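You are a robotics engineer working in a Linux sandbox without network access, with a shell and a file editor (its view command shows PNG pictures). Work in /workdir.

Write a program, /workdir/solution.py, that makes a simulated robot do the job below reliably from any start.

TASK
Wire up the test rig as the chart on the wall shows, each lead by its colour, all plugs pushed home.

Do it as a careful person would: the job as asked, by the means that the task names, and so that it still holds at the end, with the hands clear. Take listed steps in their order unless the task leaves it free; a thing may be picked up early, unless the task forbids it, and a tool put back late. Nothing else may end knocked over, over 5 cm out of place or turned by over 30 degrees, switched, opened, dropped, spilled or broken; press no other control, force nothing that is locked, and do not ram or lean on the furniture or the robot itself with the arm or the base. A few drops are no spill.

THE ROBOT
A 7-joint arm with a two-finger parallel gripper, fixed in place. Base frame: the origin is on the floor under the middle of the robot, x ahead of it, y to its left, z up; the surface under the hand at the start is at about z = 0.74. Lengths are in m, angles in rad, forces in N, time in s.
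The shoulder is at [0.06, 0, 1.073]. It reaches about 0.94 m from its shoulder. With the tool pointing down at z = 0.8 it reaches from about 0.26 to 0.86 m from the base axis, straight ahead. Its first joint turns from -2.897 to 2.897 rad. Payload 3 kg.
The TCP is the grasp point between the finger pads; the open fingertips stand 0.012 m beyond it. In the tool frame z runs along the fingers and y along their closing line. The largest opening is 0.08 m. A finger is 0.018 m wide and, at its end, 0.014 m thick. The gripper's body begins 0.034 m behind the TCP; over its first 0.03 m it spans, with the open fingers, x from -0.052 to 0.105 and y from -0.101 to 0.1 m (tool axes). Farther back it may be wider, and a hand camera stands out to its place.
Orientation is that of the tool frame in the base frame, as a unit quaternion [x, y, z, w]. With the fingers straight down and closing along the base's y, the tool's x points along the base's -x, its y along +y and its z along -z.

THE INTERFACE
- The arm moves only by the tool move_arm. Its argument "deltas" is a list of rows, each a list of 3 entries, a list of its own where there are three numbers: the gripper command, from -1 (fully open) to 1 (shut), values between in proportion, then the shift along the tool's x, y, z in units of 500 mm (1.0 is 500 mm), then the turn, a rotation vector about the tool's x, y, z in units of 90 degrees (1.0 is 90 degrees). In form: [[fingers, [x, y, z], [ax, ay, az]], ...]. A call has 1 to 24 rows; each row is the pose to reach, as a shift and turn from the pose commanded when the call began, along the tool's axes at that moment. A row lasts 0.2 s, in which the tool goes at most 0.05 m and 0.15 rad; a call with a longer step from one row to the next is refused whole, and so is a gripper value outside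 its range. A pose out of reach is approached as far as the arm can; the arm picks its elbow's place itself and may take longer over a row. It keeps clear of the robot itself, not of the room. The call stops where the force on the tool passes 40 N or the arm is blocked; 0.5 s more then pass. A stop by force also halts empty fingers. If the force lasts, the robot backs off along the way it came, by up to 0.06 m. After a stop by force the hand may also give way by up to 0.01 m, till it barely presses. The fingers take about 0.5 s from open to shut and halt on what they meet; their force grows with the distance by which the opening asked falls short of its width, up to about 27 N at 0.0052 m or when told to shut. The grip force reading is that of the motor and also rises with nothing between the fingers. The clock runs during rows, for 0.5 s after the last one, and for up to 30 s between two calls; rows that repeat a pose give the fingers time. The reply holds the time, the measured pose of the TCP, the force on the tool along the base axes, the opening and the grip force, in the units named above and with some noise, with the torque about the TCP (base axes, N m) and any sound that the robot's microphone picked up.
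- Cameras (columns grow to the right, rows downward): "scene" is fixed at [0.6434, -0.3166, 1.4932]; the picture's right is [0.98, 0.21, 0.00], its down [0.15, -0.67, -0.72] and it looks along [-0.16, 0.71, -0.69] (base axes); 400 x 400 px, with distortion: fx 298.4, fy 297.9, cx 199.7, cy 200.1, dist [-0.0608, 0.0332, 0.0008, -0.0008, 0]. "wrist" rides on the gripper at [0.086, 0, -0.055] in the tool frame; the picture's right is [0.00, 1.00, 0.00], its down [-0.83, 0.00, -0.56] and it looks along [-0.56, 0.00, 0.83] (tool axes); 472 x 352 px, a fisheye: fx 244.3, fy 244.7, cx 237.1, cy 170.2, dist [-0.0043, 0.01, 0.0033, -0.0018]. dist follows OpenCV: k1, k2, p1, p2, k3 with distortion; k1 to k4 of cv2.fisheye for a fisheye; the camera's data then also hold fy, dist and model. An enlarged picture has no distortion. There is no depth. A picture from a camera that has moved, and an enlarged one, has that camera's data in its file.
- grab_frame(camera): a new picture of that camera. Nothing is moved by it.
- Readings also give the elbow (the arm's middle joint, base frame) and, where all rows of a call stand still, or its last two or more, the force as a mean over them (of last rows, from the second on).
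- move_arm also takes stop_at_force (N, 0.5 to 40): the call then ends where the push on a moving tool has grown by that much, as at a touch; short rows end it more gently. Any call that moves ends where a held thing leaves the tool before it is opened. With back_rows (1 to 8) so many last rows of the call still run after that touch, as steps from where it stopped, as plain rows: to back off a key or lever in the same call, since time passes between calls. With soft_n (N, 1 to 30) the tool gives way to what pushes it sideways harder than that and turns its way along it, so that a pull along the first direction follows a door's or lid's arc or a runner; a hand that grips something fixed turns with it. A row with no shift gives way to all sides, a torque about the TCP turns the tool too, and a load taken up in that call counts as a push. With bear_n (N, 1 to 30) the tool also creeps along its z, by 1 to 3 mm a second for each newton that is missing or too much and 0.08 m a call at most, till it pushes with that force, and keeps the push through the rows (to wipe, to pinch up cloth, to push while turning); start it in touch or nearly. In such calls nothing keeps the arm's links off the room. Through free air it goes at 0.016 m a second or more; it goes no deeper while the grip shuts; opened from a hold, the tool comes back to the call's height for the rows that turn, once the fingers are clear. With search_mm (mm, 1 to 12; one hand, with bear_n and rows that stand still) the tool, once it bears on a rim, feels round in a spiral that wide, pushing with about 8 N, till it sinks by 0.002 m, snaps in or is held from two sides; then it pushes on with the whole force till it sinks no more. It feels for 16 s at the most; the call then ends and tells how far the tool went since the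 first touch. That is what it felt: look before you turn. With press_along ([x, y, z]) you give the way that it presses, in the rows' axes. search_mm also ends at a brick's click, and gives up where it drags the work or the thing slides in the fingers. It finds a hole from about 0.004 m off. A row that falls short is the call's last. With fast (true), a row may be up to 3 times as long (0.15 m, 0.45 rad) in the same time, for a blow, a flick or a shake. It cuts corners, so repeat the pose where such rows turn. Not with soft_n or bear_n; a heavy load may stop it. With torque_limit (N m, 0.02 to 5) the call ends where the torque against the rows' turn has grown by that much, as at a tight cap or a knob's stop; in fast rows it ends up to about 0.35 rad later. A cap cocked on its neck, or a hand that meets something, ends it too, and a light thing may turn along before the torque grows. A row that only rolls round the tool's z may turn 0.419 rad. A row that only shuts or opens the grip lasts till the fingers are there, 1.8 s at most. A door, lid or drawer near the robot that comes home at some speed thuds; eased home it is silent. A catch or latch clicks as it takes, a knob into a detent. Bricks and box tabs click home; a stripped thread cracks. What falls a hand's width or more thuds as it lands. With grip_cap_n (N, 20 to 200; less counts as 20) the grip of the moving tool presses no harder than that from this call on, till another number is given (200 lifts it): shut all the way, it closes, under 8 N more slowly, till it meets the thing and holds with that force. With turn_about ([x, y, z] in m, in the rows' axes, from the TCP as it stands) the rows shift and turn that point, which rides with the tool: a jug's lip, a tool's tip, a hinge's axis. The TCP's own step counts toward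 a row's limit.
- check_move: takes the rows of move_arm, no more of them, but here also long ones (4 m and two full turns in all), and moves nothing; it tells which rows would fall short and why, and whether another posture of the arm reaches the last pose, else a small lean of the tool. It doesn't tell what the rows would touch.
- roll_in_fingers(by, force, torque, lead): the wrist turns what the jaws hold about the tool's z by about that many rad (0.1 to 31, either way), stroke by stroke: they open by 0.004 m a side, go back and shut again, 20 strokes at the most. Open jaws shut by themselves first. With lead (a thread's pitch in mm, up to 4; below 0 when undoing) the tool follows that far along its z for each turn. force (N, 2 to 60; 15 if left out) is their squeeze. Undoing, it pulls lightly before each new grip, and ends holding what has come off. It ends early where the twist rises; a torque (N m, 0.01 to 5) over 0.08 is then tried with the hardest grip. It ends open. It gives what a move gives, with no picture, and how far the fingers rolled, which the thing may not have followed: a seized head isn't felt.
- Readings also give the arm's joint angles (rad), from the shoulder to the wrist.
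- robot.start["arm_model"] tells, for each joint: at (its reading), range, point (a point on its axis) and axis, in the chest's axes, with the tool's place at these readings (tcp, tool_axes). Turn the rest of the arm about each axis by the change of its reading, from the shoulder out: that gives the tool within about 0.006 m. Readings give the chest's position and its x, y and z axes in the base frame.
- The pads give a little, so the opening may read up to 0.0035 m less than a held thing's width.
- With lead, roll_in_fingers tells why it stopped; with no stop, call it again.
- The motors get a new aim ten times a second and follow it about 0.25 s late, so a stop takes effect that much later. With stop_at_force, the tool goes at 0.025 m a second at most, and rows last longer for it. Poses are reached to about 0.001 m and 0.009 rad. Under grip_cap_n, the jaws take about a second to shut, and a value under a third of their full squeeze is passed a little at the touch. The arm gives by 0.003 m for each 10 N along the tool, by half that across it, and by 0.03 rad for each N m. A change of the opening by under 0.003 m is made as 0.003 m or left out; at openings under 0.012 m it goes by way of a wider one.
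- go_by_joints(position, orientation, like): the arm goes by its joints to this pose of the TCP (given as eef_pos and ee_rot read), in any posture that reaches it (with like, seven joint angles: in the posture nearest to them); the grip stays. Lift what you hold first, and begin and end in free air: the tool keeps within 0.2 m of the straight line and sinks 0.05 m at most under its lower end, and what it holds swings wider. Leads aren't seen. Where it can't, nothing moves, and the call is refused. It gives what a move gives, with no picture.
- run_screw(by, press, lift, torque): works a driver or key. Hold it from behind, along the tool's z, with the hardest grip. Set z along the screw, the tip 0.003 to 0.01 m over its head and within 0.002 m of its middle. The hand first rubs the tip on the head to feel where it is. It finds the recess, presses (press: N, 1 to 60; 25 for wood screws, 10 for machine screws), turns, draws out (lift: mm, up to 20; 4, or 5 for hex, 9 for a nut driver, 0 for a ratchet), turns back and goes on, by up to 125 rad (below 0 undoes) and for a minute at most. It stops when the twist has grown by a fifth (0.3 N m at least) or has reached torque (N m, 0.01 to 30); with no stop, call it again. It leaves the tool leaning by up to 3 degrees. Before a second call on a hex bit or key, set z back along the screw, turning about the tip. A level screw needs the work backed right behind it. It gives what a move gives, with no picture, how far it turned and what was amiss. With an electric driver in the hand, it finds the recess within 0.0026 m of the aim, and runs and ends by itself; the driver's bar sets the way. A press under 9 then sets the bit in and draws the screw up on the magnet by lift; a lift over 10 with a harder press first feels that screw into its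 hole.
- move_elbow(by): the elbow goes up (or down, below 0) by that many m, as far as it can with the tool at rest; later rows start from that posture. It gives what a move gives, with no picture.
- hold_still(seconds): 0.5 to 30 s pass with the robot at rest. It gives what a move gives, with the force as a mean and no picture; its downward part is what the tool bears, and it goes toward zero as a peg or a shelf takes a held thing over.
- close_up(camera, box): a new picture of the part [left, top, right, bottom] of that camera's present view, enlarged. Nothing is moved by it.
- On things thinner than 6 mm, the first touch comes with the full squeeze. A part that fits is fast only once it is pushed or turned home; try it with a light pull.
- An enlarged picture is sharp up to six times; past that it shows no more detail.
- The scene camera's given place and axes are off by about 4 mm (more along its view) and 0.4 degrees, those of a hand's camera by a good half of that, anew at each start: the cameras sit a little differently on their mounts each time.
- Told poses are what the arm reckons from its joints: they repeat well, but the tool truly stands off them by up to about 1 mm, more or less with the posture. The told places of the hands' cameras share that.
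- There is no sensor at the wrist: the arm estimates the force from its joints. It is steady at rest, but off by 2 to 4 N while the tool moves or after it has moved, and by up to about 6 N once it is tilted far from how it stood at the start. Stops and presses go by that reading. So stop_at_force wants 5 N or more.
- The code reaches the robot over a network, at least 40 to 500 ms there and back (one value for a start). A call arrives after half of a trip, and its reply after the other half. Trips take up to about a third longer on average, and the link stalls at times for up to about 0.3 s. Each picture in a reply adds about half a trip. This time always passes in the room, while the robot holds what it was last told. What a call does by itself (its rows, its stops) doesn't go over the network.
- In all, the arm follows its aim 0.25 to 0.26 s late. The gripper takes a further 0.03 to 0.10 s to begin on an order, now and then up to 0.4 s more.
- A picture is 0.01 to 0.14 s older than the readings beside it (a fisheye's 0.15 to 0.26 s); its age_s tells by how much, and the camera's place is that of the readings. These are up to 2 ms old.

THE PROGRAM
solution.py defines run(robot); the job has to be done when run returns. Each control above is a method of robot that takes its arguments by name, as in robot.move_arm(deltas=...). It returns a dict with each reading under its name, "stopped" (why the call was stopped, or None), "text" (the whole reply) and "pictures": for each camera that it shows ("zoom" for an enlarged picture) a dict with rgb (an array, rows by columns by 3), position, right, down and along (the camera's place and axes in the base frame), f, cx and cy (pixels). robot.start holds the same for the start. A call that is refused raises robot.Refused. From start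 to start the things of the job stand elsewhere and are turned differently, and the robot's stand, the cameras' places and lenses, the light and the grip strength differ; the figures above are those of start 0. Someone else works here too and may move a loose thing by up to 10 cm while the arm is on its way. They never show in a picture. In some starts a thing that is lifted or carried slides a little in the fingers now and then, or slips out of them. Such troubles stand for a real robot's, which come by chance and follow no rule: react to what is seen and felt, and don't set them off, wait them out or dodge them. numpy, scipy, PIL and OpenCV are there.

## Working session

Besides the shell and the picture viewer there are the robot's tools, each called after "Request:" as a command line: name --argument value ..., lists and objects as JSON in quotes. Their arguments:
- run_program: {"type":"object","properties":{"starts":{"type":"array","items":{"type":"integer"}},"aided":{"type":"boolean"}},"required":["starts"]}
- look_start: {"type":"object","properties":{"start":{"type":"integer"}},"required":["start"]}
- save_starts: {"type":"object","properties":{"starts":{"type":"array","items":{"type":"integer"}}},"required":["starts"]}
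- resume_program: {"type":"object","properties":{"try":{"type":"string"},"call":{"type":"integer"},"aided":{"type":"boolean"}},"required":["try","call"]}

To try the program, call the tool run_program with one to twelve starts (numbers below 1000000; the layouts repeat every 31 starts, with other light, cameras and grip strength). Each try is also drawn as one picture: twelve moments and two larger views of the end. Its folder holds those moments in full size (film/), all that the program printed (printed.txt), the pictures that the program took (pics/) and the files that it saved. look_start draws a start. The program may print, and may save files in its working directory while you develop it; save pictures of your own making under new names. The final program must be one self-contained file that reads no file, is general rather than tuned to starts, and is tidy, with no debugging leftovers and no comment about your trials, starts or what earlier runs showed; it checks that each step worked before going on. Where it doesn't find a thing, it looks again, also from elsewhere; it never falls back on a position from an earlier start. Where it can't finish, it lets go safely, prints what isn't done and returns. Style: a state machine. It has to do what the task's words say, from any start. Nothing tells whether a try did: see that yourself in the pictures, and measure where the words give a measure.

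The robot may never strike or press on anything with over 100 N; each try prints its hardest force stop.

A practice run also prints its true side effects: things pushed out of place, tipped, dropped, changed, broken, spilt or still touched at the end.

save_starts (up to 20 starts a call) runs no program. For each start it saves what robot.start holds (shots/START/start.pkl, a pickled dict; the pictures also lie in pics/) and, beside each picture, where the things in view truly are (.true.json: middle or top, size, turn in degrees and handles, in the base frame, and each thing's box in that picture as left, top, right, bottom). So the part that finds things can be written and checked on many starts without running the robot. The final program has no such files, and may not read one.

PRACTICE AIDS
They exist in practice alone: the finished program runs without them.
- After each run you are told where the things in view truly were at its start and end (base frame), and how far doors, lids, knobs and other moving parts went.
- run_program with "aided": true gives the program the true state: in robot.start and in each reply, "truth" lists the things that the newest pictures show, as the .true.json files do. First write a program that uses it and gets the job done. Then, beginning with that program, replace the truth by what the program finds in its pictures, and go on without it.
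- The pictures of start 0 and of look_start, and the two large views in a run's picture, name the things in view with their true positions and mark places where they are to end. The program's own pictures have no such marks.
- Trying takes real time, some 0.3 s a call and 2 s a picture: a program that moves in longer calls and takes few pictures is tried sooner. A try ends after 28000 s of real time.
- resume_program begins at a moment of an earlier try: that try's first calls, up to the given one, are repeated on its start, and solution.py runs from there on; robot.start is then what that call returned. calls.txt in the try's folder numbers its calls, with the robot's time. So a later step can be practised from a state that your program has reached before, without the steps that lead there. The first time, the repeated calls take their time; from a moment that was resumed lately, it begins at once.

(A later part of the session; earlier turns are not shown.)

```bash
cd /workdir && cat src/30_plugs.py src/40_planning.py
```

```text
# ---------------------------------------------------------------- plugs in pictures

# match is the share of the plug's outline that was found where the pose puts it.
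Plug = namedtuple("Plug", "colour kind pose match")
Edges = namedtuple("Edges", "part offset strength hidden slope")
Clutter = namedtuple("Clutter", "flat high thick")

# How freely a fit may shift and turn a plug along and about its own axes.
LYING = np.array([0.01, 0.01, 0.0003, 0.01, 0.02, 0.3])
ON_EDGE = np.array([0.01, 0.0003, 0.01, 0.01, 0.3, 0.02])
ANYHOW = np.array([0.01, 0.01, 0.005, 0.2, 0.2, 0.3])
GRIPPED = np.array([0.002, 0.001, 0.0006, 0.005, 0.1, 0.01])
SEATED = np.array([0.005, 0.001, 0.0001, 0.005, 0.01, 0.01])


def contour(view, plug):
    """For each part: its paint, points of its visible outline (plug frame) and their normals in the picture."""
    parts = PLUG_PARTS[plug.kind]
    corners = [view.project(plug.pose(part)) for part in parts]
    eye = plug.pose.inverse()(view.pose.p)[0]
    nearer = {1: eye < -BODY_HALF, 2: eye > BODY_HALF}
    for index, paint in enumerate((plug.colour, "black", plug.kind.tip_paint)):
        if paint is None:
            continue
        order, normals = outline(corners[index])
        starts, ends = parts[index][order], parts[index][np.roll(order, -1)]
        lengths = norm(np.roll(corners[index][order], -1, 0) - corners[index][order], axis=1) + 1e-9
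        count = 20 if index else 56
        along = (np.arange(count) + 0.5) / count * lengths.sum()
        side = np.searchsorted(np.cumsum(lengths), along)
        back = (np.cumsum(lengths)[side] - along) / lengths[side]
        local = ends[side] + (starts - ends)[side] * back[:, None]
        pixels = view.project(plug.pose(local))
        visible = np.all((pixels > 2) & (pixels < np.array(view.rgb.shape[1::-1]) - 3), 1)
        covers = [k for k in nearer if nearer[k]] if index == 0 else [] if nearer[index] else [0]
        for k in covers:
            visible &= depth_inside(corners[k], pixels) < -1
        yield index, paint, local[visible], normals[side][visible]


def measure_edges(view, plug, reach, foreign):
    """Seek a plug's edges across its outline.

    Returns for each point of the outline its part, the edge's offset and strength, whether
    another lead hides it, and how the offset changes with the plug's shift and turn.
    """
    offsets = np.linspace(-reach, reach, 41)
    metre = view.focal[0] / max(view.pose.inverse()(plug.pose.p)[2], 0.02)
    lip = max(0.0004 * metre, 1.2)
    found = []
    for index, paint, local, normals in contour(view, plug):
        pixels = view.project(plug.pose(local))
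        line = pixels[:, None] + normals[:, None] * offsets[:, None] * metre
        out = normals[:, None] * lip
        inner, outer = (sum(sample(view.edges[paint], line + sign * k * out) for k in (0.35, 1)) / 2 for sign in (-1, 1))
        fall = (inner - outer) * (1 - sample(foreign, line + 1.5 * out, 1.0))
        best = np.argmax(np.tanh(1.5 * fall) * (1 - 0.35 * (offsets / reach) ** 2), 1)
        slope = np.stack([np.sum((view.project(plug.pose(local + axis * 1e-4)) - pixels) * normals, 1)
                          for axis in np.eye(3)], 1) / (1e-4 * metre)
        hidden = np.maximum(sample(foreign, pixels - out[:, 0]), sample(foreign, pixels + 1.5 * out[:, 0])) > 0.4
        found.append((np.full(len(local), index), offsets[best], ramp(fall[np.arange(len(local)), best], 0.1, 0.35),
                      hidden, np.hstack([slope, np.cross(local, slope)])))
    return Edges(*(np.concatenate(column) for column in zip(*found)))


def outline_match(view, plug, foreign):
    """The share of a plug's outline that lies on edges of the picture."""
    part, offset, strength, hidden, _ = measure_edges(view, plug, 0.002, foreign)
    hit = np.where(hidden, 0.5, strength * ramp(np.abs(offset), 0.0011, 0.0005))
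    body, ends = hit[part == 0], hit[part > 0]
    return 0.65 * body.sum() / max(len(body), 40) + 0.35 * ends.sum() / max(len(ends), 10)


def fit_plug(views, guesses, freedom, reach=0.004):
    """Fit each guess at a plug to the edges in the views; returns the one that matches best.

    Each view after the first may be a little out of place.
    """
    foreign = [view.foreign(guesses[0].colour) for view in views]
    freedom = np.r_[freedom, np.full(3 * len(views) - 3, 0.0004)]
    shares = [np.eye(6, len(freedom)) for _ in views]
    for k, share in enumerate(shares[1:]):
        share[:3, 6 + 3 * k:9 + 3 * k] = np.eye(3)
    fits = []
    for guess in guesses:
        plugs, change = [guess] * len(views), np.zeros(len(freedom))
        for span in np.geomspace(reach, 0.001, 7):
            edges = [measure_edges(view, plug, span, mask) for view, plug, mask in zip(views, plugs, foreign)]
            offset = np.concatenate([edge.offset for edge in edges])
            strength = np.concatenate([edge.strength for edge in edges])
            slope = np.vstack([edge.slope @ share for edge, share in zip(edges, shares)])
            step = np.zeros(len(freedom))
            for _ in range(3):
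                weight = strength / (1 + ((offset - slope @ step) / (0.3 * span)) ** 2) / 0.001 ** 2
                step = np.linalg.solve(slope.T * weight @ slope + np.diag(freedom ** -2.0),
                                       slope.T * weight @ offset - change / freedom ** 2)
            change = change + step
            plugs = [guess._replace(pose=guess.pose.varied(share @ change)) for share in shares]
        fits.append(plugs[0]._replace(match=np.mean(list(map(outline_match, views, plugs, foreign)))))
    return max(fits, key=lambda plug: plug.match)


def distinct(plugs):
    """The plugs, best match first, without those that repeat a better one."""
    kept = []
    for plug in sorted(plugs, key=lambda plug: -plug.match):
        if all(norm(plug.pose.p - other.pose.p) > 0.0095 for other in kept):
            kept.append(plug)
    return kept


def find_plugs(view, colour, kind, middle, radius):
    """The loose plugs of one colour that lie round a place on the table."""
    width, height, _ = kind.body
    span = np.arange(-radius, radius, 0.001)
    plane = points(middle[0] + span[:, None], middle[1] + span, 0.7 * height)
    own = view.paint[colour] * view.before_rig
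    foreign = view.foreign(colour)
    mask = view.at(own, plane) > 0.5
    mask |= morph(mask, cv2.MORPH_CLOSE, 9) & (view.at(foreign, plane) > 0.2)
    thick = cv2.distanceTransform(morph(mask, cv2.MORPH_CLOSE, 3).astype(np.uint8), cv2.DIST_L2, 3) > 3.6
    places = plane[::2, ::2][thick[::2, ::2]]
    places = places[(places[:, 0] > TABLE_FRONT - 0.01) & (np.abs(places[:, 1]) < TABLE_HALF + 0.01)]
    places = places[::len(places) // 800 + 1]
    if not len(places):
        return []

    yaws = np.radians(np.arange(0, 360, 10))
    turns = np.array([attitude(yaw) for yaw in yaws])

    def share(image, xs, ys):
        local = points(np.array(xs)[:, None], ys, 0).reshape(-1, 3)
        return view.at(image, places[:, None, None] + local @ turns.transpose(0, 2, 1)).mean(-1)

    lengthwise = np.linspace(-0.010, 0.010, 5)
    score = (2 * share(own + 0.7 * foreign, lengthwise, np.array([-0.36, 0, 0.36]) * width)
             + share(view.paint["black"] * view.before_rig + 0.4 * foreign, [-0.015, -0.0175, -0.020], [-0.001, 0.001])
             + 0.5 * share(own, [-0.025, -0.028], [0])
             - share(own, lengthwise, [-width / 2 - 0.004, width / 2 + 0.004])
             - 0.5 * share(own, [0.016, 0.024], [-0.002, 0.002]))
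    plugs = []
    while score.max() > 1.5 and len(plugs) < 4:
        k, turn = np.unravel_index(score.argmax(), score.shape)
        x, y, _ = places[k]
        plug = fit_plug([view], [Plug(colour, kind, Pose((x, y, height / 2), turns[turn]), 0)], LYING)
        if plug.match < 0.85 and width > height:
            on_edge = Plug(colour, kind, Pose((x, y, width / 2), attitude(yaws[turn], 0, np.pi / 2)), 0)
            plug = max(plug, fit_plug([view], [on_edge], ON_EDGE), key=lambda fit: fit.match)
        if plug.match < 0.7:
            plug = max(plug, fit_plug([view], [plug], ANYHOW), key=lambda fit: fit.match)
        plugs.append(plug)
        off = (places - places[k]) @ turns[turn]
        score[(np.abs(off[:, 0]) < 0.02) & (np.abs(off[:, 1]) < width / 2 + 0.003)] = 0
    return distinct(plug for plug in plugs if plug.match > 0.45)


def find_clutter(views, plug):
    """What lies round a plug, as far as the views agree on it.

    Returns square millimetres of the table, in the plug's level frame, under things that lie
    flat, under things that stand as high as the plug or higher, and under other plugs.
    """
    span = np.arange(-0.048, 0.0485, 0.001)
    x, y = np.meshgrid(span, span, indexing="ij")
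    level = Pose((*plug.pose.p[:2], 0), attitude(plug.pose.yaw))
    space = level(points(x[..., None], y[..., None], np.r_[0.002, np.arange(0.008, 0.031, 0.002)]))
    possible, seen = True, 0
    for view in views:
        itself = view.silhouette(plug.pose(part) for part in PLUG_PARTS[plug.kind])
        border = int(0.0016 * view.focal[0] / norm(plug.pose.p - view.pose.p))
        other = np.where(morph(itself, cv2.MORPH_DILATE, 2 * border + 1), view.foreign(plug.colour), view.things)
        pixels = view.project(space)
        possible = possible & (sample(np.maximum(view.things, view.hidden | itself), pixels, 1.0) > 0.5)
        seen = seen + (sample(other, pixels) > 0.5)
    filled = possible & (seen >= min(2, len(views)))
    own_cord = (x < -BODY_HALF - BOOT_LENGTH) & (np.abs(y) < 0.004)
    high = filled[..., 1:].any(-1)
    cells = np.stack([x, y], -1)
    return Clutter(cells[filled[..., 0] & ~own_cord], cells[high & ~own_cord],
                   cells[morph(filled[..., 1], cv2.MORPH_OPEN, 9)])


def with_seated(clutter, plug, seated):
    """The clutter round a plug, with the plugs that stand out of the rig added to it."""
    level = Pose(plug.pose.p, attitude(plug.pose.yaw)).inverse()
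    cells = [level(other.pose(points(np.arange(-0.024, BODY_HALF, 0.001)[:, None],
                                     np.arange(-0.5, 0.55, 0.1) * other.kind.body[0], 0))).reshape(-1, 3)[:, :2]
             for other in seated if norm(other.pose.p - plug.pose.p) < 0.08]
    return clutter._replace(thick=np.vstack([clutter.thick, *cells]))


def resting_guesses(plug):
    """A plug as found, and at its place lying flat, on edge or propped up on a cord."""
    width, height, _ = plug.kind.body
    rests = [(height / 2, 0), (height / 2 + 0.002, -0.3), (height / 2 + 0.002, 0.3)]
    if width > height:
        rests.append((width / 2, np.pi / 2))
    return [plug] + [plug._replace(pose=Pose((*plug.pose.p[:2], z), attitude(plug.pose.yaw, 0, roll))) for z, roll in rests]


def colours_on(view, plug):
    """The colours of the other leads that lie on a plug."""
    width, height, _ = plug.kind.body
    top = plug.pose(points(np.linspace(-0.010, 0.010, 21)[:, None], np.linspace(-0.35, 0.35, 8) * width, height / 2))
    return {colour for colour in (*LEAD_HUES, "white")
            if colour != plug.colour and view.at(view.paint[colour], top).mean() > 0.08}


# ---------------------------------------------------------------- planning

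# hold is the plug's pose in the hand; final tells whether the plug can be pushed in so.
Grasp = namedtuple("Grasp", "pose opening width hold final cost")
PUSH_BEYOND = 0.006


def finger_solids(opening):
    """The corners of the two fingers, in the hand frame."""
    levels = ((-FINGER_END, FINGER_THICKNESS), (0.004, FINGER_THICKNESS), (0.024, 0.024), (0.034, 0.026))
    return [np.vstack([box((-FINGER_HALF, side * opening / 2, z), (FINGER_HALF, side * (opening / 2 + thickness), z))[::2]
                       for z, thickness in levels]) for side in (-1, 1)]


HAND_POINTS = np.vstack([
    points([[-0.017], [0.017], [-0.028], [0.028]], np.linspace(-0.101, 0.101, 13),
           [[0.034], [0.034], [0.1], [0.1]]).reshape(-1, 3),                       # body
    points([[-0.0964], [-0.11]], [-0.013, 0.013], [[0.048], [0.069]]).reshape(-1, 3),   # camera
    box((-0.05, -0.05, 0.2), (0.05, 0.05, 0.29))])                                 # wrist


class Workspace:
    """Where the hand can go, in the rig frame."""

    def __init__(self, rig):
        self.shoulder = rig.inverse()(SHOULDER)

    def bearing(self, pose):
        return np.arctan2(*(pose.p - self.shoulder)[1::-1])

    def swing(self, pose):
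        return wrap(pose.yaw - self.bearing(pose))

    def spare_reach(self, pose):
        x, y, z = pose.inverse()(self.shoulder)
        return ARM_LENGTH - np.hypot(z - WRIST_ABOVE, np.hypot(x, y) - WRIST_ASIDE)

    @staticmethod
    def clearance(pose, opening):
        places = pose(np.vstack([HAND_POINTS, *finger_solids(opening)]))[:, None]
        low, high = np.array(FIXTURES).transpose(1, 0, 2)
        return np.maximum(low - places, places - high).max(2).min()

    def allows(self, pose, opening, margin):
        return (SWING_RANGE[0] < self.swing(pose) < SWING_RANGE[1] and self.spare_reach(pose) > 0
                and self.clearance(pose, opening) > margin)

    def lean(self, pose, pivot):
        """The least tilt about a pivot, 0.07 rad at most, that brings a pose within reach."""
        axis = np.cross(pose.R[:, 2], self.shoulder - pivot) * (1, 1, 0)
        for angle in np.linspace(0, 0.07, 15):
            tilt = Pose(pivot, Rotation.from_rotvec(angle * axis / norm(axis)).as_matrix()) * Pose(-pivot)
            if self.spare_reach(tilt * pose) > 0:
                break
        return tilt

    def steps(self, start, goal, stride):
        """Poses from start to goal; the hand turns the way that its wrist allows."""
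        first, last = (np.r_[pose.p, self.bearing(pose) + self.swing(pose), pose.pitch, pose.roll]
                       for pose in (start, goal))
        count = int(max(norm((last - first)[:3]) / stride, norm((last - first)[3:]) / 0.125)) + 1
        return [Pose(row[:3], attitude(*row[3:])) for row in np.linspace(first, last, count + 1)[1:]]

    def route(self, start, goal, opening, height):
        """Waypoints that rise to a height, cross clear of the fixtures and come down on the goal."""
        best, most = None, -np.inf
        for rise, back in product((0, 0.03, 0.07), (0, 0.06, 0.12)):
            up, over = (pose.shifted(z=max(height + rise - pose.p[2], 0)) for pose in (start, goal))
            way = [up, up.shifted(x=-back), over.shifted(x=-back), over] if back else [up, over]
            room = min(self.clearance(pose, opening) for a, b in zip(way, way[1:]) for pose in self.steps(a, b, 0.02))
            if room > most + 0.001:
                best, most = way, room
            if room > 0.008:
                break
        return best + [goal]

    def viewpoint(self, eye, yaw, pitch, opening):
        """A hand pose, turned nearly as asked, that has the camera at or near a place."""
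        towards = (self.shoulder - eye) / norm(self.shoulder - eye)
        options = product(np.arange(0, 0.3, 0.015), (0, 0.02, 0.05), (1, 0.7, 0.4, 0), (0, 0.15, 0.3))
        for nearer, higher, share, lean in sorted(options, key=lambda o: 25 * (o[0] + o[1]) + abs(yaw) * (1 - o[2]) + o[3]):
            turn = attitude(yaw * share, pitch + lean)
            pose = Pose(eye + nearer * towards - turn @ CAMERA_IN_HAND, turn).shifted(z=higher)
            if pose.p[2] > 0.05 and self.allows(pose, opening, 0.008):
                return pose
        raise Stuck("no place to look from")


def clutter_cost(clutter, turn, along, width, gap, floor):
    """How much lies where the fingers come down and close, in square millimetres."""
    def count(cells, margin):
        x, y = (cells @ np.array([[np.cos(turn), -np.sin(turn)], [np.sin(turn), np.cos(turn)]])).T
        return np.sum((np.abs(x - along) < FINGER_HALF + margin) & (np.abs(y) > width / 2 + 0.0015)
                      & (np.abs(y) < width / 2 + gap + FINGER_THICKNESS + margin))
    flat = count(clutter.flat, 0.001) if floor < CORD_THICKNESS else 0
    return 0.6 * flat + 0.6 * count(clutter.high, 0.0) + 2 * count(clutter.thick, 0.001)


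def plan_grasp(space, plug, socket, clutter, shunned=()):
    """The best way to take a plug, or None. Hand poses near the shunned ones come last.

    A grasp that isn't final only serves to lay the plug somewhere better.
    """
    width, height, _ = plug.kind.body
    upright = abs(np.cos(plug.pose.roll)) > 0.7 or plug.kind is ROUND
    if not upright:
        width, height = height, width
    level = Pose((*plug.pose.p[:2], 0), attitude(plug.pose.yaw))
    rest = Pose((0, 0, plug.pose.p[2]), attitude(0, plug.pose.pitch))
    flank = rest(points(np.arange(-0.0115, 0.012, 0.001)[:, None], 0, np.arange(0.0005 - height / 2, height / 2, 0.001)))
    lowest = max(0.0015, plug.pose.p[2] - 0.006)
    pushed = home_pose(socket).shifted(x=PUSH_BEYOND)
    options = []
    for flip, pitch, floor, along in product((0, np.pi), np.radians([0, 6, 12, 18, 24, 29, 32]),
                                             {lowest, max(lowest, CORD_THICKNESS + 0.0006)},
                                             np.arange(-0.016, 0.0165, 0.002)):
        tips = Pose((along, 0, floor + FINGER_HALF * np.sin(pitch)), attitude(flip, pitch))
        hand = tips * Pose((0, 0, FINGER_END))
        touch = tips.inverse()(flank)
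        area = np.sum((np.abs(touch[..., 0]) < FINGER_HALF) & (touch[..., 2] > 0))
        if area < 20:
            continue
        hold = hand.inverse() * rest
        short = max(-space.spare_reach(pushed * hold.inverse()), 0)
        final = upright and not flip and -0.011 < along < 0.001 and area > 50 and short < 0.008
        cost = 900 / area + 250 * abs(along + 0.002) + (2000 * short if final else 35 + flip)
        for turn, gap in product(np.radians([0, 12, 24, 36]), (0.004, 0.0025, 0.0015)):
            spread = gap + BODY_HALF * np.sin(turn)
            back = -np.copysign(turn, wrap(plug.pose.yaw + flip))
            options.append((cost + 40 * turn + 0.008 / gap + clutter_cost(clutter, back, along, width, spread, floor),
                            back, hand, hold, width + 2 * spread, final))
    best = None
    for cost, back, hand, hold, opening, final in sorted(options, key=lambda option: option[0]):
        if best and cost >= best.cost:
            break
        pose = level * Pose(R=attitude(back)) * hand
        cost += sum(40 * ramp(norm(pose.p - other.p) + 0.02 * pose.angle_to(other), 0.010, 0.002) for other in shunned)
        if (not best or cost < best.cost) and space.allows(pose, opening, 0.0012):
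            best = Grasp(pose, opening, width, hold, final, cost)
    return best


def cord_course(first, second):
    """How a cord is likely to lie on the table between two plugs of these poses."""
    share = np.linspace(0, 1, 40)[:, None]
    for handle in np.arange(0.01, 0.2, 0.01):
        a, b, d, c = (pose((-BODY_HALF - BOOT_LENGTH - out, 0, 0))[:2] for pose in (first, second) for out in (0, handle))
        course = (1 - share) ** 3 * a + 3 * share * (1 - share) * ((1 - share) * b + share * c) + share ** 3 * d
        if norm(np.diff(course, axis=0), axis=1).sum() > CORD_LENGTH:
            break
    return course


def choose_next(tasks, seated, covers, setbacks):
    """The first (plug, socket) of the order in which cords least often lie on plugs still to be taken.

    seated holds the plugs that are home, covers for each task the colours that lie on its plug
    now, setbacks how often each socket has been tried in vain.
    """
    places = np.array([plug.pose.p[:2] for plug, _ in tasks])
    done = np.arange(2 ** len(tasks))[:, None] >> np.arange(len(tasks)) & 1
    urgency = np.array([0.02 * plug.pose.p[0] - 0.1 * (setbacks[socket] // 2) for plug, socket in tasks])
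    cost = done.sum(1, keepdims=True) * urgency
    for colour in {plug.colour for plug, _ in tasks}:
        own = [k for k, (plug, _) in enumerate(tasks) if plug.colour == colour]
        for moved in product((0, 1), repeat=len(own)):
            ends = [home_pose(tasks[k][1]) if flag else tasks[k][0].pose for k, flag in zip(own, moved)]
            ends += [plug.pose for plug in seated if plug.colour == colour]
            if any(moved) and len(ends) == 2:
                burden = ramp(norm(cord_course(*ends) - places[:, None], axis=2).min(1), 0.045, 0.012)
                burden[own] = 2 * ramp(norm(ends[0].p - ends[1].p), 0.1, 0.36) ** 2
            else:
                burden = np.array([1.5 * (colour in cover) for cover in covers])
            cost[np.all(done[:, own] == moved, 1)] += burden
    cost[done == 1] = np.inf
    remaining, bits = np.zeros(len(done)), 1 << np.arange(len(tasks))
    for state in range(len(done) - 2, -1, -1):
        remaining[state] = np.min(cost[state] + remaining[state | bits])
    return tasks[np.argmin(cost[0] + remaining[bits])]
```

```bash
cd /workdir && cat src/50_robot.py src/90_debug.py build.sh ed.py lib.py dl.sh
```

```text
# ---------------------------------------------------------------- the robot

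TOOL_TO_HAND = np.diag([-1.0, 1.0, -1.0])
FAST, CARRYING, GENTLE, CREEPING = 0.045, 0.022, 0.004, 0.002   # metres per row


class Stuck(Exception):
    """The job can't go on."""


class Arm:
    """Moves the hand by poses in the rig frame."""

    def __init__(self, robot):
        self.robot, self.reading, self.opening = robot, robot.start, MAX_OPENING
        self.set_rig(Pose())

    def set_rig(self, rig):
        self.rig, self.space = rig, Workspace(rig)

    @property
    def pose(self):
        turn = Rotation.from_quat(self.reading["ee_rot"]).as_matrix() @ TOOL_TO_HAND
        return self.rig.inverse() * Pose(self.reading["eef_pos"], turn)

    @property
    def force(self):
        return np.array(self.reading["ft_force"]) @ self.rig.R

    @property
    def width(self):
        return self.reading["grip_width"]

    def heard(self, sound):
        return any(line.startswith("heard") and sound in line for line in self.reading["text"].splitlines())

    def send(self, poses, **options):
        """Run one call with a row for each pose; tells whether it ran to its end."""
        here, fingers = self.pose.inverse(), float(1 - 2 * self.opening / MAX_OPENING)
        rows = [[fingers, (TOOL_TO_HAND @ step.p / 0.5).tolist(),
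                 (TOOL_TO_HAND @ Rotation.from_matrix(step.R).as_rotvec() / (np.pi / 2)).tolist()]
                for step in (here * pose for pose in poses)]
        self.reading = self.robot.move_arm(deltas=rows, **options)
        return not self.reading["stopped"]

    def move(self, waypoints, stride=FAST, **options):
        """Go through the waypoints and come to rest; tells whether nothing stopped the hand."""
        poses = [self.pose]
        for goal in waypoints:
            if norm(goal.p - poses[-1].p) + poses[-1].angle_to(goal) > 1e-6:
                poses += self.space.steps(poses[-1], goal, stride)
        poses = poses[1:] + poses[-1:]
        return all(self.send(poses[k:k + 24], **options) for k in range(0, len(poses), 24))

    def travel(self, goal, height=0.06, stride=FAST):
        return self.move(self.space.route(self.pose, goal, max(self.opening, self.width), height), stride)

    def settle(self, goal):
        """Go to a pose close by, as exactly as the arm can."""
        for _ in range(3):
            if norm(self.pose.p - goal.p) < 0.0004 and self.pose.angle_to(goal) < 0.01:
                break
            self.move([goal], CARRYING)

    def set_fingers(self, opening):
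        self.opening = opening
        self.send([self.pose])


class HandCamera:
    """Takes pictures with the hand camera, as views in the rig frame."""

    def __init__(self, robot, arm):
        self.robot, self.arm, self.mount_error = robot, arm, np.zeros(3)
        self.in_hand = View(robot.start["pictures"]["wrist"], (arm.rig * arm.pose).inverse())

    def whole(self):
        return View(self.robot.grab_frame(camera="wrist")["pictures"]["wrist"], self.arm.rig.inverse(), self.mount_error)

    def close_up(self, place, radius):
        local = self.arm.pose.inverse()(place)
        size = np.array(self.in_hand.rgb.shape[1::-1])
        half = min(radius / norm(local - self.in_hand.pose.p) * self.in_hand.focal[0], size.min() / 2)
        middle = np.clip(self.in_hand.project(local), half, size - half)
        reply = self.robot.close_up(camera="wrist", box=[int(edge) for edge in (*(middle - half), *(middle + half))])
        return View(reply["pictures"]["zoom"], self.arm.rig.inverse(), self.mount_error)




# ======================= development shim
import pickle as _pickle, time as _time, traceback as _tb
np.set_printoptions(precision=1, suppress=True, linewidth=170)
_LOG = []
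_LINES = []
_print = print
def dbg(*a): _LINES.append(' '.join(str(x) for x in a))
def print(*a): dbg('!!', *a); _print(f'[{len(_LOG)}]', *a)
def _ps(p): return f"{p.p*1000} {np.degrees([p.yaw,p.pitch,p.roll])}"
def _pl(p): return None if p is None else f"{p.colour} {_ps(p.pose)} m={p.match:.2f}"
class _Rec:
    def __init__(s, robot): s._r = robot; s.start = robot.start; s.Refused = robot.Refused
    def __getattr__(s, name):
        def call(**kw):
            r = getattr(s._r, name)(**kw)
            _LOG.append((name, kw, _pack(r)))
            if name == 'move_arm' and (r['stopped'] or 'heard' in r['text'] or _JOB.state in ('push',)):
                _JOB.arm.reading = r
                dbg('     mv', len(_LOG), _ps(_JOB.arm.pose), 'F', _JOB.arm.force, 'w', r['grip_width'], (r['stopped'] or '')[:70], [l for l in r['text'].splitlines() if l.startswith('heard')])
            return r
        return call
def _pack(r):
    r = {k: v for k, v in r.items() if k != 'truth'}
    if r.get('pictures'):
        r['pictures'] = {c: dict(p, rgb=cv2.imencode('.jpg', np.asarray(p['rgb'])[..., ::-1], [cv2.IMWRITE_JPEG_QUALITY, 90, cv2.IMWRITE_JPEG_SAMPLING_FACTOR, cv2.IMWRITE_JPEG_SAMPLING_FACTOR_444])[1].tobytes()) for c, p in r['pictures'].items()}
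    return r
_STATES = []
def _wrap_state(name):
    f = getattr(Job, name)
    def g(self):
        self.state = name
        _STATES.append((len(_LOG), name, _plain({k: v for k, v in vars(self).items() if k not in ('robot', 'arm', 'camera', 'taken')}), _plain(self.arm.rig), self.camera.mount_error, self.arm.opening))
        dbg(f"[{len(_LOG)}] t={self.arm.reading['t']:.0f} {name}")
        n = f(self)
        if name == 'calibrate': dbg('   mount', self.camera.mount_error * 1000, self.table_rgb)
        if name in ('find_rig', 'face_rig', 'measure_rig'): dbg('   rig', _ps(self.arm.rig))
        if name == 'survey' and n is State.INSPECT: dbg('   ->', _pl(self.plug), 'socket', SOCKETS.index(self.socket), 'others', len(self.loose), [round(float(p.match), 2) for p in self.loose if p.match < .65])
        if name == 'inspect' and n is State.GRIP:
            g_ = self.grasp; dbg('   plug', _pl(self.plug)); dbg('   grasp', _ps(g_.pose), 'hold', _ps(g_.hold), f'gap {(g_.opening-g_.width)*500:.1f} final {g_.final} cost {g_.cost:.0f}')
        if name in ('grip', 'lift', 'carry') and self.hold: dbg('   hold', _ps(self.hold), 'w', self.arm.width)
        if name == 'carry' and n is State.PUSH: dbg('   hole', (self.hole.p - home_pose(self.socket).p) * 1000, 'home', _ps(self.hole * self.hold.inverse()))
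        return n
    setattr(Job, name, g)
def _plain(v):
    if isinstance(v, Pose): return ('#Pose', v.p, v.R)
    if isinstance(v, tuple) and hasattr(v, '_fields'): return ('#' + type(v).__name__, *[_plain(x) for x in v])
    if isinstance(v, dict): return ('#' + type(v).__name__, [(_plain(k), _plain(x)) for k, x in v.items()])
    if isinstance(v, list): return [_plain(x) for x in v]
    if isinstance(v, (View, Enum)): return None
    return v
for _s in State:
    if _s is not State.DONE: _wrap_state(_s.name.lower())
_FITS = []
_fit = fit_plug
def fit_plug(views, guesses, freedom, reach=0.004):
    p = _fit(views, guesses, freedom, reach)
    _FITS.append((len(_LOG), len(views), _plain(p)))
    if _JOB.state not in ('survey', 'inspect'): dbg('     fit', len(_LOG), _pl(p), 'd', _ps(guesses[0].pose.inverse() * p.pose))
    return p
def run(robot):
    global _JOB
    _JOB = Job(_Rec(robot)); _JOB.state = ''
    t0 = _time.time()
    try:
        if 'prepare' in globals(): prepare(_JOB)
        _JOB.run()
    except Exception:
        print(_tb.format_exc()[-700:])
    _print(f"t={_JOB.arm.reading['t']:.0f} real={_time.time()-t0:.0f} cpu={_time.process_time():.0f} calls={len(_LOG)}")
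    open('debug.txt', 'w').write('\n'.join(_LINES) + '\n')
    _pickle.dump((_pack(robot.start), _STATES, _FITS), open('a_states.pkl', 'wb'))
    for k in range(0, len(_LOG), 150): _pickle.dump(_LOG[k:k + 150], open(f'log{k // 150:02d}.pkl', 'wb'))
#!/bin/bash
cd /workdir
if [ "$1" = final ]; then cat src/[0-8]*.py > solution.py; else cat src/[0-9]*.py $1 > solution.py; fi
python3 -c "import runpy; runpy.run_path('solution.py')" && wc -l solution.py
import glob
def sub(a,b,n=1):
    hits=[f for f in glob.glob('/workdir/src/*.py') if a in open(f).read()]
    tot=sum(open(f).read().count(a) for f in hits)
    assert tot==n,(tot,a)
    for f in hits:
        s=open(f).read(); open(f,'w').write(s.replace(a,b))
def between(a,b,new):
    hits=[f for f in glob.glob('/workdir/src/[0-8]*.py') if a in open(f).read()]
    assert len(hits)==1,(hits,a)
    s=open(hits[0]).read(); assert s.count(a)==1,a
    i=s.index(a); k=s.index(b,i+1) if b else len(s); open(hits[0],'w').write(s[:i]+new+s[k:])
import glob,pickle,time,json,sys,os
for _f in sorted(glob.glob('/workdir/src/[0-8]*.py')):
    exec(compile(open(_f).read(),_f,'exec'))
from mont import mont
np.set_printoptions(precision=4,suppress=True,linewidth=170)
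def load(path):
    d=json.load(open(path.replace('.png','.json'))); d['rgb']=cv2.imread(path)[...,::-1].copy(); return d
FLIP=np.diag([-1.,1,-1])
def hand_of(r): return Pose(r['eef_pos'],Rotation.from_quat(r['ee_rot']).as_matrix()@FLIP)
def bgr(v): return np.ascontiguousarray(np.clip(v.rgb,0,255).astype(np.uint8)[...,::-1])
def draw(im,v,plug,col=(255,255,0),scale=1):
    for part in PLUG_PARTS[plug.kind]:
        h=cv2.convexHull((((v.project(plug.pose(part))+.5)*scale-.5)*16).astype(np.int32))
        cv2.polylines(im,[h],True,col,1,cv2.LINE_AA,4)
    return im
def unplain(v):
    if isinstance(v,tuple) and v and isinstance(v[0],str) and v[0].startswith('#'):
        n=v[0][1:]
        if n=='Pose': return Pose(v[1],v[2])
        if n in('dict','Counter'): return eval(n)({unplain(k):unplain(x) for k,x in v[1]})
        try: return globals()[n](*[unplain(x) for x in v[1:]])
        except Exception: return None
    if isinstance(v,list): return [unplain(x) for x in v]
    return v
def unpack(r):
    r=dict(r)
    if r.get('pictures'): r['pictures']={c:dict(p,rgb=cv2.imdecode(np.frombuffer(p['rgb'],np.uint8),1)[...,::-1]) for c,p in r['pictures'].items()}
    return r
class Run:
    class Refused(Exception): pass
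    def __init__(s,name):
        d=s.dir='runs/'+name
        st,s.states,s.fits=pickle.load(open(d+'/a_states.pkl','rb')); s.start=unpack(st)
        s.log=[x for f in sorted(glob.glob(d+'/log*.pkl')) for x in pickle.load(open(f,'rb'))]; s.i=0; s.states.append((len(s.log),"end",*s.states[-1][2:]))
    def __getattr__(s,name):
        def call(**kw):
            if name=='move_arm':
                if s.log[s.i][0]==name: s.i+=1
                return s.reading(s.i)
            while s.log[s.i][0]!=name: s.i+=1
            s.j.arm.reading=s.reading(s.i)
            s.i+=1; return unpack(s.log[s.i-1][2])
        return call
    def reading(s,i): return ([s.start]+[l[2] for l in s.log[:i] if l[0]=='move_arm'])[-1]
    def job(s,i):
        n,name,v,rig,me,op=[x for x in s.states if x[0]<=i][-1]
        j=s.j=Job(s); vars(j).update({k:x for k,x in unplain(v).items() if k in vars(j)}); j.arm.set_rig(unplain(rig)); j.camera.mount_error=me; j.arm.opening=op; j.arm.reading=s.reading(i); s.i=i
        return j
    def view(s,i,place=None):
        """view of call number i (1-based)"""
        j=s.job(i-1); p=list(unpack(s.log[i-1][2])['pictures'].values())[0]
        v=View(p,j.arm.rig.inverse(),j.camera.mount_error)
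        if j.table_rgb is None or s.log[i-1][0]!='close_up': return v
        if place is None:
            d=v.rays()[v.rgb.shape[0]//2,v.rgb.shape[1]//2]; place=v.pose.p+d*(v.pose.p[2]-.005)/max(-d[2],.2)
        return j.look_at(place,0.03)
    def show(s,a,b,cols=5,scale=0.7,out='v/a.png'):
        ims=[]
        for i in (range(a,b+1) if isinstance(a,int) else a):
            if i<=len(s.log) and s.log[i-1][0]!='move_arm':
                v=s.view(i); im=bgr(v)
                for n,k,p in s.fits:
                    if n==i and unplain(p).match>.4: draw(im,v,unplain(p))
                cv2.putText(im,f"{i} {[x for x in s.states if x[0]<i][-1][1]}",(4,22),0,.7,(255,255,255),2); ims.append(im)
        mont(ims,min(cols,len(ims)),out,scale)
    def tops(s,a=0,b=9999,cols=3,out='v/a.png',res=0.0014,every=1):
        ims=[]; xs=np.arange(0.02,-0.36,-res); ys=np.arange(0.45,-0.45,-res); P=points(xs[:,None],ys,0.008)
        for k,x in enumerate(s.states[:-1]):
            if x[1]=='survey' and a<=x[0]<=b:
                j=s.job(x[0]); im=np.zeros(P.shape); W=np.zeros(P.shape[:2])+1e-9
                for i in range(x[0],s.states[k+1][0]):
                    if s.log[i][0]=='close_up':
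                        v=View(unpack(s.log[i][2])['pictures']['zoom'],j.arm.rig.inverse(),j.camera.mount_error); w=v.shows(P)&(W<.5); im+=v.at(v.rgb,P)*w[...,None]; W+=w
                if W.max()<.5: continue
                im=np.ascontiguousarray(np.clip(im/W[...,None]*120/j.table_rgb,0,255).astype(np.uint8)[...,::-1]); n=unplain(s.states[k+1][2])
                px=lambda p:(int((0.45-p[1])/res),int((0.02-p[0])/res))
                if n.get('plug'): cv2.arrowedLine(im,px(n['plug'].pose.p),px((-.005,n['socket'].y)),(255,255,0),1,cv2.LINE_AA,0,0.04)
                cv2.putText(im,str(x[0]),(4,im.shape[0]-8),0,.7,(255,255,255),2); ims.append(im)
        mont(ims[::every],cols,out)
#!/bin/bash
# dl.sh run from to
awk -v a=$2 -v b=$3 '/^\[[0-9]+\]/{n=substr($1,2)+0} n>=a&&n<=b' /workdir/runs/$1/debug.txt | sed 's/  */ /g; s/the force on the tool //' | cut -c1-170
```

```bash
cd /workdir && cat src/60_job.py
```

```text
# ---------------------------------------------------------------- the job

State = Enum("State", "FIND_RIG CALIBRATE FACE_RIG MEASURE_RIG READ_CHART SURVEY INSPECT GRIP LIFT CARRY "
                      "PUSH RELEASE WITHDRAW SET_DOWN VERIFY PARK DONE")
MAX_SETBACKS = 10
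CARRY_HEIGHT = 0.042


class Job:
    """The state machine. Each state is the method of its name, which returns the next state."""

    def __init__(self, robot):
        self.robot, self.arm = robot, Arm(robot)
        self.camera = HandCamera(robot, self.arm)
        self.table_rgb = None
        self.wiring = {}             # socket: colour, as the chart has it
        self.seated = {}             # socket: the plug that is home in it
        self.setbacks = Counter()    # socket: tries that came to nothing
        self.searches = 0            # surveys in a row that showed no plug to take
        self.taken = np.zeros((0, 2))   # places on the table where something lies
        self.loose = []              # the loose plugs but the chosen one
        self.shunned = []            # grasp poses that led to nothing
        self.plug = self.socket = self.grasp = self.hold = self.hole = None

    def run(self):
        state = State.FIND_RIG
        try:
            while state is not State.DONE:
                state = getattr(self, state.name.lower())()
        except (Stuck, self.robot.Refused) as reason:
            print(f"Stopped in {state.name}: {reason}")
            self.let_go()
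        self.report()

    # ------------------------------------------------------------ helpers

    def go(self, pose):
        """Travel with empty hands; after a stop, try once more higher up."""
        if not self.arm.travel(pose) and not self.arm.travel(pose, height=0.14):
            raise Stuck("the arm is blocked")

    def look_from(self, eye, yaw=0.0, pitch=0.0):
        self.go(self.arm.space.viewpoint(np.array(eye), yaw, pitch, self.arm.opening))

    def look_at(self, place, radius):
        """A close-up with its pixels sorted; the fingers and the seated plugs are masked."""
        view = self.camera.close_up(place, radius)
        fingers = [self.arm.pose(solid + np.sign(solid - solid.mean(0)) * 0.0005) for solid in finger_solids(self.arm.width)]
        seated = [plug.pose(part * 1.15) for plug in self.seated.values() for part in PLUG_PARTS[plug.kind][:2]]
        view.classify(self.table_rgb, norm(place - view.pose.p), fingers + seated)
        return view

    def set_back(self, why, state=State.SURVEY):
        print(f"{self.plug.colour} plug: {why}")
        self.setbacks[self.socket] += 1
        return state

    def open_sockets(self):
        return [socket for socket in self.wiring if socket not in self.seated and self.setbacks[socket] < MAX_SETBACKS]

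    def holding(self):
        return self.arm.width > 0.6 * self.grasp.width

    def check_hold(self):
        """Look how the plug sits in the fingers; returns the view if it can be pushed in so."""
        hand = self.arm.pose
        expected = self.plug._replace(pose=hand * self.hold)
        view = self.look_at(expected.pose((0.008, 0, 0)), 0.028)
        guesses = [expected._replace(pose=expected.pose.varied([x, 0, 0, 0, tilt, 0]))
                   for x, tilt in ((0, 0), (-0.005, 0), (0.005, 0), (0, -0.25), (0, 0.25))]
        plug = fit_plug([view], guesses[:1], GRIPPED)
        if plug.match < 0.8:
            plug = fit_plug([view], guesses, GRIPPED)
        if plug.match < 0.55:
            return None
        self.hold = hand.inverse() * plug.pose
        at_home = home_pose(self.socket) * self.hold.inverse()
        space = self.arm.space
        fits = space.clearance(at_home, self.arm.width) > 0.0005 and space.spare_reach(at_home) > -0.005
        return view if fits and abs(self.arm.width - self.grasp.width + 0.0008) < 0.0013 else None

    def find_seated(self, socket):
        """The plug in a socket as it shows from where the hand is, or None."""
        home = Plug(self.wiring[socket], socket.kind, home_pose(socket), 0)
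        view = self.look_at(home.pose.p, 0.03)
        plug = fit_plug([view], [home._replace(pose=home.pose.shifted(x=x)) for x in (0, -0.004)], SEATED, 0.003)
        return plug if plug.match > 0.5 else None

    def free_place(self):
        """A hand pose that lays the held plug on a bare part of the table, facing the rig if it can."""
        held = self.arm.pose * self.hold
        others = [plug.pose.p for plug in [*self.seated.values(), *self.loose] if plug.colour == self.plug.colour]
        options = []
        for x, y, yaw in product(np.arange(-0.24, -0.065, 0.01), np.arange(-0.38, 0.385, 0.01), (0, np.sign(held.yaw))):
            ahead, aside = (self.taken - (x, y)).T
            crowd = np.sum(ramp(np.hypot(ahead, aside), 0.042, 0.025))
            strain = sum(ramp(norm(other[:2] - (x, y)), 0.18, 0.3) for other in others)
            options.append((crowd + 100 * norm(held.p[:2] - (x, y)) + 40 * strain + 3 * abs(yaw), x, y, yaw))
        for _, x, y, yaw in sorted(options):
            pose = Pose((x, y, self.plug.kind.body[1] / 2), attitude(yaw)) * self.hold.inverse()
            pose = Pose(pose.p, attitude(pose.yaw, np.clip(pose.pitch, -0.2, 0.55)))
            corners = np.vstack([*finger_solids(self.arm.width), self.hold(np.vstack(PLUG_PARTS[self.plug.kind]))])
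            pose = pose.shifted(z=0.0012 - pose(corners)[:, 2].min())
            if self.arm.space.allows(pose, self.arm.width + 0.008, 0.001):
                return pose
        raise Stuck("no place to lay the plug down")

    def let_go(self):
        """Lower what the hand holds, open it and raise it."""
        if self.arm.opening == 0:
            self.arm.move([self.arm.pose.shifted(z=0.017 - self.arm.pose.p[2])], GENTLE, stop_at_force=6)
            self.arm.set_fingers(self.arm.width + 0.008)
        if self.arm.pose.p[2] < 0.15:
            self.arm.move([self.arm.pose.shifted(z=0.15 - self.arm.pose.p[2])], CARRYING)

    def report(self):
        missing = [f"{colour} plug into socket {SOCKETS.index(socket) + 1} from the left"
                   for socket, colour in self.wiring.items() if socket not in self.seated]
        if not self.wiring:
            print("Not done: no lead is plugged in.")
        elif missing:
            print("Not done: " + "; ".join(missing) + ".")
        else:
            print("All plugs are home.")

    # ------------------------------------------------------------ states

    def find_rig(self):
        """Find the rig roughly with either camera, turning the hand to look round."""
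        start = self.arm.pose
        for turn in (0.7, -0.7, 1.4, 0):
            scene = View(self.robot.grab_frame(camera="scene")["pictures"]["scene"])
            rig = find_rig(scene) or find_rig(self.camera.whole())
            if rig:
                self.arm.set_rig(rig)
                return State.CALIBRATE
            self.arm.move([Pose(start.p, attitude(start.yaw + turn))])
        raise Stuck("the rig isn't to be seen")

    def calibrate(self):
        """Learn the table's colour, and from the fingers how the hand camera sits on its mount."""
        errors, colours = [], []
        for y, opening in ((0.0, 0.06), (0.0, 0.045), (0.1, 0.05), (-0.1, 0.035), (0.2, 0.07), (-0.2, 0.055)):
            self.look_from((-0.3, y, 0.22))
            self.arm.set_fingers(opening)
            view = self.camera.whole()
            table = points(np.linspace(-0.3, -0.03, 30)[:, None], y + np.linspace(-0.2, 0.2, 40), 0)
            colours.append(np.median(view.at(view.rgb, table)[view.shows(table)], 0))
            view = self.camera.close_up(self.arm.pose.p, opening / 2 + 0.022)
            view.pose = self.arm.pose.inverse() * view.pose
            error = find_mount_error(view, self.arm.width)
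            if error is None:
                continue
            errors.append(error)
            alike = [other for other in errors if norm(other - error) < 0.0012]
            if len(alike) > 1:
                self.camera.mount_error, self.table_rgb = np.mean(alike, 0), np.mean(colours, 0)
                return State.FACE_RIG
        raise Stuck("the hand camera doesn't show the fingers")

    def face_rig(self):
        """Find the rig again from straight in front, where no unit hides another."""
        for y in (0, 0.08, -0.08):
            self.look_from((-0.26, y + 0.03 * self.searches, 0.3), pitch=0.15)
            view = self.camera.whole()
            view.pose = self.arm.rig * view.pose
            rig = find_rig(view)
            if rig:
                self.arm.set_rig(rig)
                return State.MEASURE_RIG
        raise Stuck("the rig isn't to be seen from in front")

    def measure_rig(self):
        """Sight the sockets from close by and fit the rig's pose to them."""
        rig, views = self.arm.rig, []
        self.arm.opening = MAX_OPENING
        for index, aside in ((1, 0), (3, 0), (5, 0.06), (6, -0.06), (7, -0.04), (9, 0.03), (11, 0), (12, 0)):
            y = SOCKETS[index].y
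            self.look_from((-0.16, y + aside, 0.14), pitch=0.3)
            view = self.camera.close_up((0, y, SOCKET_HEIGHT), 0.06)
            views.append((y, view, rig * view.pose))
        for doubt in (0.015, 0.0035):
            sightings = []
            for y, view, in_base in views:
                view.pose = rig.inverse() * in_base
                places = {socket: find_socket(view, socket, doubt) for socket in SOCKETS if abs(socket.y - y) < 0.045}
                sightings += [(socket, in_base.p, rig(place)) for socket, place in places.items() if place is not None]
            rig, agreeing = fit_rig(rig, sightings) if sightings else (rig, ())
        if len(agreeing) >= 7:
            self.arm.set_rig(rig)
            self.searches = 0
            return State.READ_CHART
        self.searches += 1
        if self.searches > 2:
            raise Stuck("the sockets aren't to be seen")
        return State.FACE_RIG

    def read_chart(self):
        """Read the chart till two readings from different places agree."""
        readings = []
        for eye in ((-0.2, 0.04, 0.33), (-0.2, -0.04, 0.35), (-0.17, -0.1, 0.33), (-0.17, 0.1, 0.37), (-0.22, 0, 0.3)):
            self.look_from(eye, pitch=0.8)
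            wiring = read_chart([self.camera.close_up((WALL, y, 0.27), 0.2) for y in (0.14, -0.14)])
            if wiring and wiring in readings:
                self.wiring = wiring
                return State.SURVEY
            readings.append(wiring)
        raise Stuck("the chart can't be read")

    def survey(self):
        """Find the loose plugs from above and choose the next one."""
        wanted = self.open_sockets()
        if not wanted or self.searches > 5:
            return State.VERIFY
        self.arm.opening = MAX_OPENING
        leads = {self.wiring[socket]: socket.kind for socket in wanted}
        table = points(np.arange(TABLE_FRONT, 0, 0.004)[:, None], np.arange(-TABLE_HALF, TABLE_HALF, 0.004), 0.003)
        found, cover, taken = [], {}, False
        for k, y in enumerate((0.3, 0, -0.3)):
            if self.searches:
                self.look_from((-0.2 + 0.06 * np.cos(2 * self.searches), y + 0.08 * np.sin(2 * self.searches), 0.3), pitch=-0.3)
            elif k == 0:
                self.look_from((-0.17, 0, 0.38), pitch=-0.3)
            middle = np.array([-0.15, y, 0])
            view = self.look_at(middle, 0.17)
            taken = taken | (view.at(view.things, table) > 0.4)
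            for colour, kind in leads.items():
                for plug in find_plugs(view, colour, kind, middle, 0.19):
                    found.append(plug)
                    cover[plug] = colours_on(view, plug)
        self.taken, tasks = table[taken][:, :2], []
        for colour in leads:
            sockets = [socket for socket in self.wiring if self.wiring[socket] == colour and socket not in self.seated]
            plugs = [plug for plug in distinct(found) if plug.colour == colour][:len(sockets)]
            if len(plugs) == 1:
                sockets.sort(key=lambda socket: abs(socket.y - plugs[0].pose.p[1]))
            tasks += zip(sorted(plugs, key=lambda plug: -plug.pose((-0.03, 0, 0))[1]), sockets)
        tasks = [(plug, socket) for plug, socket in tasks if socket in wanted]
        if not tasks or (len(tasks) < len(wanted) and not self.searches):
            self.searches += 1
            return State.SURVEY
        self.searches = 0
        self.plug, self.socket = choose_next(tasks, self.seated.values(), [cover[plug] for plug, _ in tasks], self.setbacks)
        self.loose = [plug for plug, _ in tasks if plug is not self.plug]
        return State.INSPECT

    def inspect(self):
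        """Look at the plug from close by, from three sides if it lies among others, and plan the grasp."""
        plug, space = self.plug, self.arm.space
        yaw = plug.pose.yaw if abs(plug.pose.yaw) < 2 else wrap(plug.pose.yaw + np.pi)
        around = Pose(plug.pose.p, attitude(yaw))
        self.look_from(around((-0.035, 0, 0.15)), yaw, -0.1)
        views = [self.look_at(plug.pose.p, 0.045)]
        plugs = find_plugs(views[0], plug.colour, plug.kind, plug.pose.p, 0.035)
        if not plugs:
            return self.set_back("it isn't where it was seen")
        plug = max(plugs, key=lambda other: other.match - 15 * norm(other.pose.p - plug.pose.p))
        clutter = find_clutter(views, plug)
        if plug.match < 0.85 or abs(plug.pose.roll) > 0.1 or clutter_cost(clutter, 0, -0.002, 0, 0.015, 0) > 3:
            for side in (-1, 1):
                self.look_from(around((-0.05 + 0.03 * side, 0.075 * side, 0.135)), yaw, -0.1)
                views.append(self.look_at(plug.pose.p, 0.045))
            plug = fit_plug(views, resting_guesses(plug), ANYHOW)
            clutter = find_clutter(views, plug)
            if plug.match < 0.5:
                return self.set_back("it doesn't show clearly")
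        self.plug = plug
        self.grasp = plan_grasp(space, plug, self.socket, with_seated(clutter, plug, self.seated.values()), self.shunned)
        return State.GRIP if self.grasp else self.set_back("the hand can't get at it")

    def grip(self):
        """Look once more from just above the plug, then go down and shut the fingers on it."""
        arm, pose = self.arm, self.grasp.pose
        arm.opening = self.grasp.opening
        self.go(pose.shifted(z=0.032))
        seen = fit_plug([self.look_at(self.plug.pose.p, 0.03)], [self.plug], LYING)
        shift = self.plug.pose.inverse()(seen.pose.p)
        if seen.match < 0.4 or norm(shift) > 0.004 or seen.pose.angle_to(self.plug.pose) > 0.15:
            return self.set_back("it has moved")
        pose = pose.shifted(*(seen.pose.p - self.plug.pose.p) @ pose.R[:, 1] * pose.R[:, 1])
        self.shunned.append(pose)
        if not arm.move([pose], GENTLE, stop_at_force=7) and arm.pose.p[2] > pose.p[2] + 0.002:
            return self.set_back("the fingers met something on the way down")
        if not arm.reading["stopped"]:
            arm.settle(pose)
        self.hold = self.grasp.hold.shifted(*(self.grasp.pose.p - arm.pose.p) @ pose.R * (1, 0, 1))
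        arm.set_fingers(0)
        if not self.holding() or arm.width > self.grasp.width + 0.006:
            arm.set_fingers(max(self.grasp.opening, arm.width + 0.003))
            return self.set_back("the fingers didn't get it alone")
        return State.LIFT

    def lift(self):
        """Draw the plug out from where it lies, raise it and look how it is held."""
        arm = self.arm
        up = arm.pose.shifted(z=CARRY_HEIGHT - (arm.pose * self.hold).p[2])
        arm.move([arm.pose.shifted(z=0.008), up.shifted(x=min(-0.04 - up.p[0], 0))], 0.012)
        if not self.holding():
            arm.set_fingers(self.grasp.opening)
            return self.set_back("it slipped out")
        if not self.grasp.final:
            return self.set_back("it has to be laid down and taken anew", State.SET_DOWN)
        if not self.check_hold():
            return self.set_back("it sits badly in the fingers", State.SET_DOWN)
        return State.CARRY

    def carry(self):
        """Bring the plug in front of its socket, where one picture shows both."""
        arm = self.arm
        before = home_pose(self.socket).shifted(x=-0.019 - self.plug.kind.tip_length) * self.hold.inverse()
        above = before.shifted(z=CARRY_HEIGHT - SOCKET_HEIGHT)
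        arrived = arm.travel(above, above.p[2], CARRYING) and arm.move([before], GENTLE, stop_at_force=9)
        if not self.holding():
            arm.set_fingers(self.grasp.opening)
            return self.set_back("it slipped out")
        view = self.check_hold() if arrived else None
        if not view:
            return self.set_back("it didn't get to the socket in good order", State.SET_DOWN)
        self.hole = home_pose(self.socket)
        place = find_socket(view, self.socket, 0.0025)
        if place is not None:
            self.hole = self.hole.shifted(y=place[1] - self.socket.y, z=0.5 * (place[2] - SOCKET_HEIGHT))
        return State.PUSH

    def push(self):
        """Push the plug straight in till it snaps and stands firm."""
        arm = self.arm
        home = self.hole * self.hold.inverse()
        tilt = arm.space.lean(home.shifted(x=PUSH_BEYOND), self.hole((BODY_HALF + 0.005, 0, 0)))
        home = tilt * home
        arm.settle(home.shifted(x=-self.plug.kind.tip_length - 0.003))
        if not self.holding():
            arm.set_fingers(self.grasp.opening)
            return self.set_back("it slipped out")
        free = arm.force[0]
        going = arm.move([home.shifted(x=PUSH_BEYOND)], CREEPING, stop_at_force=28)
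        snapped = arm.heard("snap")
        for _ in range(5):
            if not going or free - arm.force[0] > (20 if snapped else 30) or arm.pose.p[0] > home.p[0] + 0.004:
                break
            going = arm.move([arm.pose.shifted(x=0.0015)], CREEPING)
            snapped = snapped or arm.heard("snap")
        short = home.p[0] - arm.pose.p[0]
        arm.move([arm.pose.shifted(x=-max(free - arm.force[0] - 5, 0) / ARM_STIFFNESS)])
        if snapped or short < 0.001:
            return State.RELEASE
        return self.set_back("it didn't go in", State.WITHDRAW)

    def release(self):
        """Let go of the plug, rise and look whether it is home."""
        arm = self.arm
        arm.set_fingers(self.grasp.width + 0.006)
        arm.move([arm.pose.shifted(x=-0.002, z=0.012), arm.pose.shifted(x=-0.01, z=0.04)], CARRYING)
        plug = self.find_seated(self.socket)
        if plug is None or plug.pose.p[0] < -BODY_HALF - 0.002:
            return self.set_back("it isn't home")
        self.seated[self.socket] = plug._replace(pose=home_pose(self.socket))
        self.shunned = []
        return State.SURVEY

    def withdraw(self):
        """Draw a plug that didn't go in back from the socket."""
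        self.arm.move([self.arm.pose.shifted(x=-0.025)], GENTLE)
        return State.SET_DOWN

    def set_down(self):
        """Lay the held plug on a bare part of the table."""
        arm = self.arm
        pose = self.free_place()
        above = pose.shifted(z=CARRY_HEIGHT - 0.006)
        arm.travel(above, above.p[2], CARRYING)
        arm.move([arm.pose.shifted(z=pose.p[2] - arm.pose.p[2])], GENTLE, stop_at_force=7)
        arm.set_fingers(max(arm.width, self.grasp.width) + 0.007)
        return State.SURVEY

    def verify(self):
        """Look along the row once more; a plug that has come out is taken up again."""
        self.arm.opening = MAX_OPENING
        count = len(self.seated)
        for socket in [socket for socket in SOCKETS if socket in self.seated]:
            self.look_from((-0.09, socket.y, 0.14))
            plug = self.find_seated(socket)
            if plug is None or plug.pose.p[0] < -BODY_HALF - 0.002:
                self.plug, self.socket = self.seated.pop(socket), socket
                self.set_back("it has come out")
        return State.PARK if len(self.seated) == count else State.SURVEY

    def park(self):
        self.go(Pose((-0.25, 0, 0.25)))
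        return State.DONE


def run(robot):
    Job(robot).run()
```

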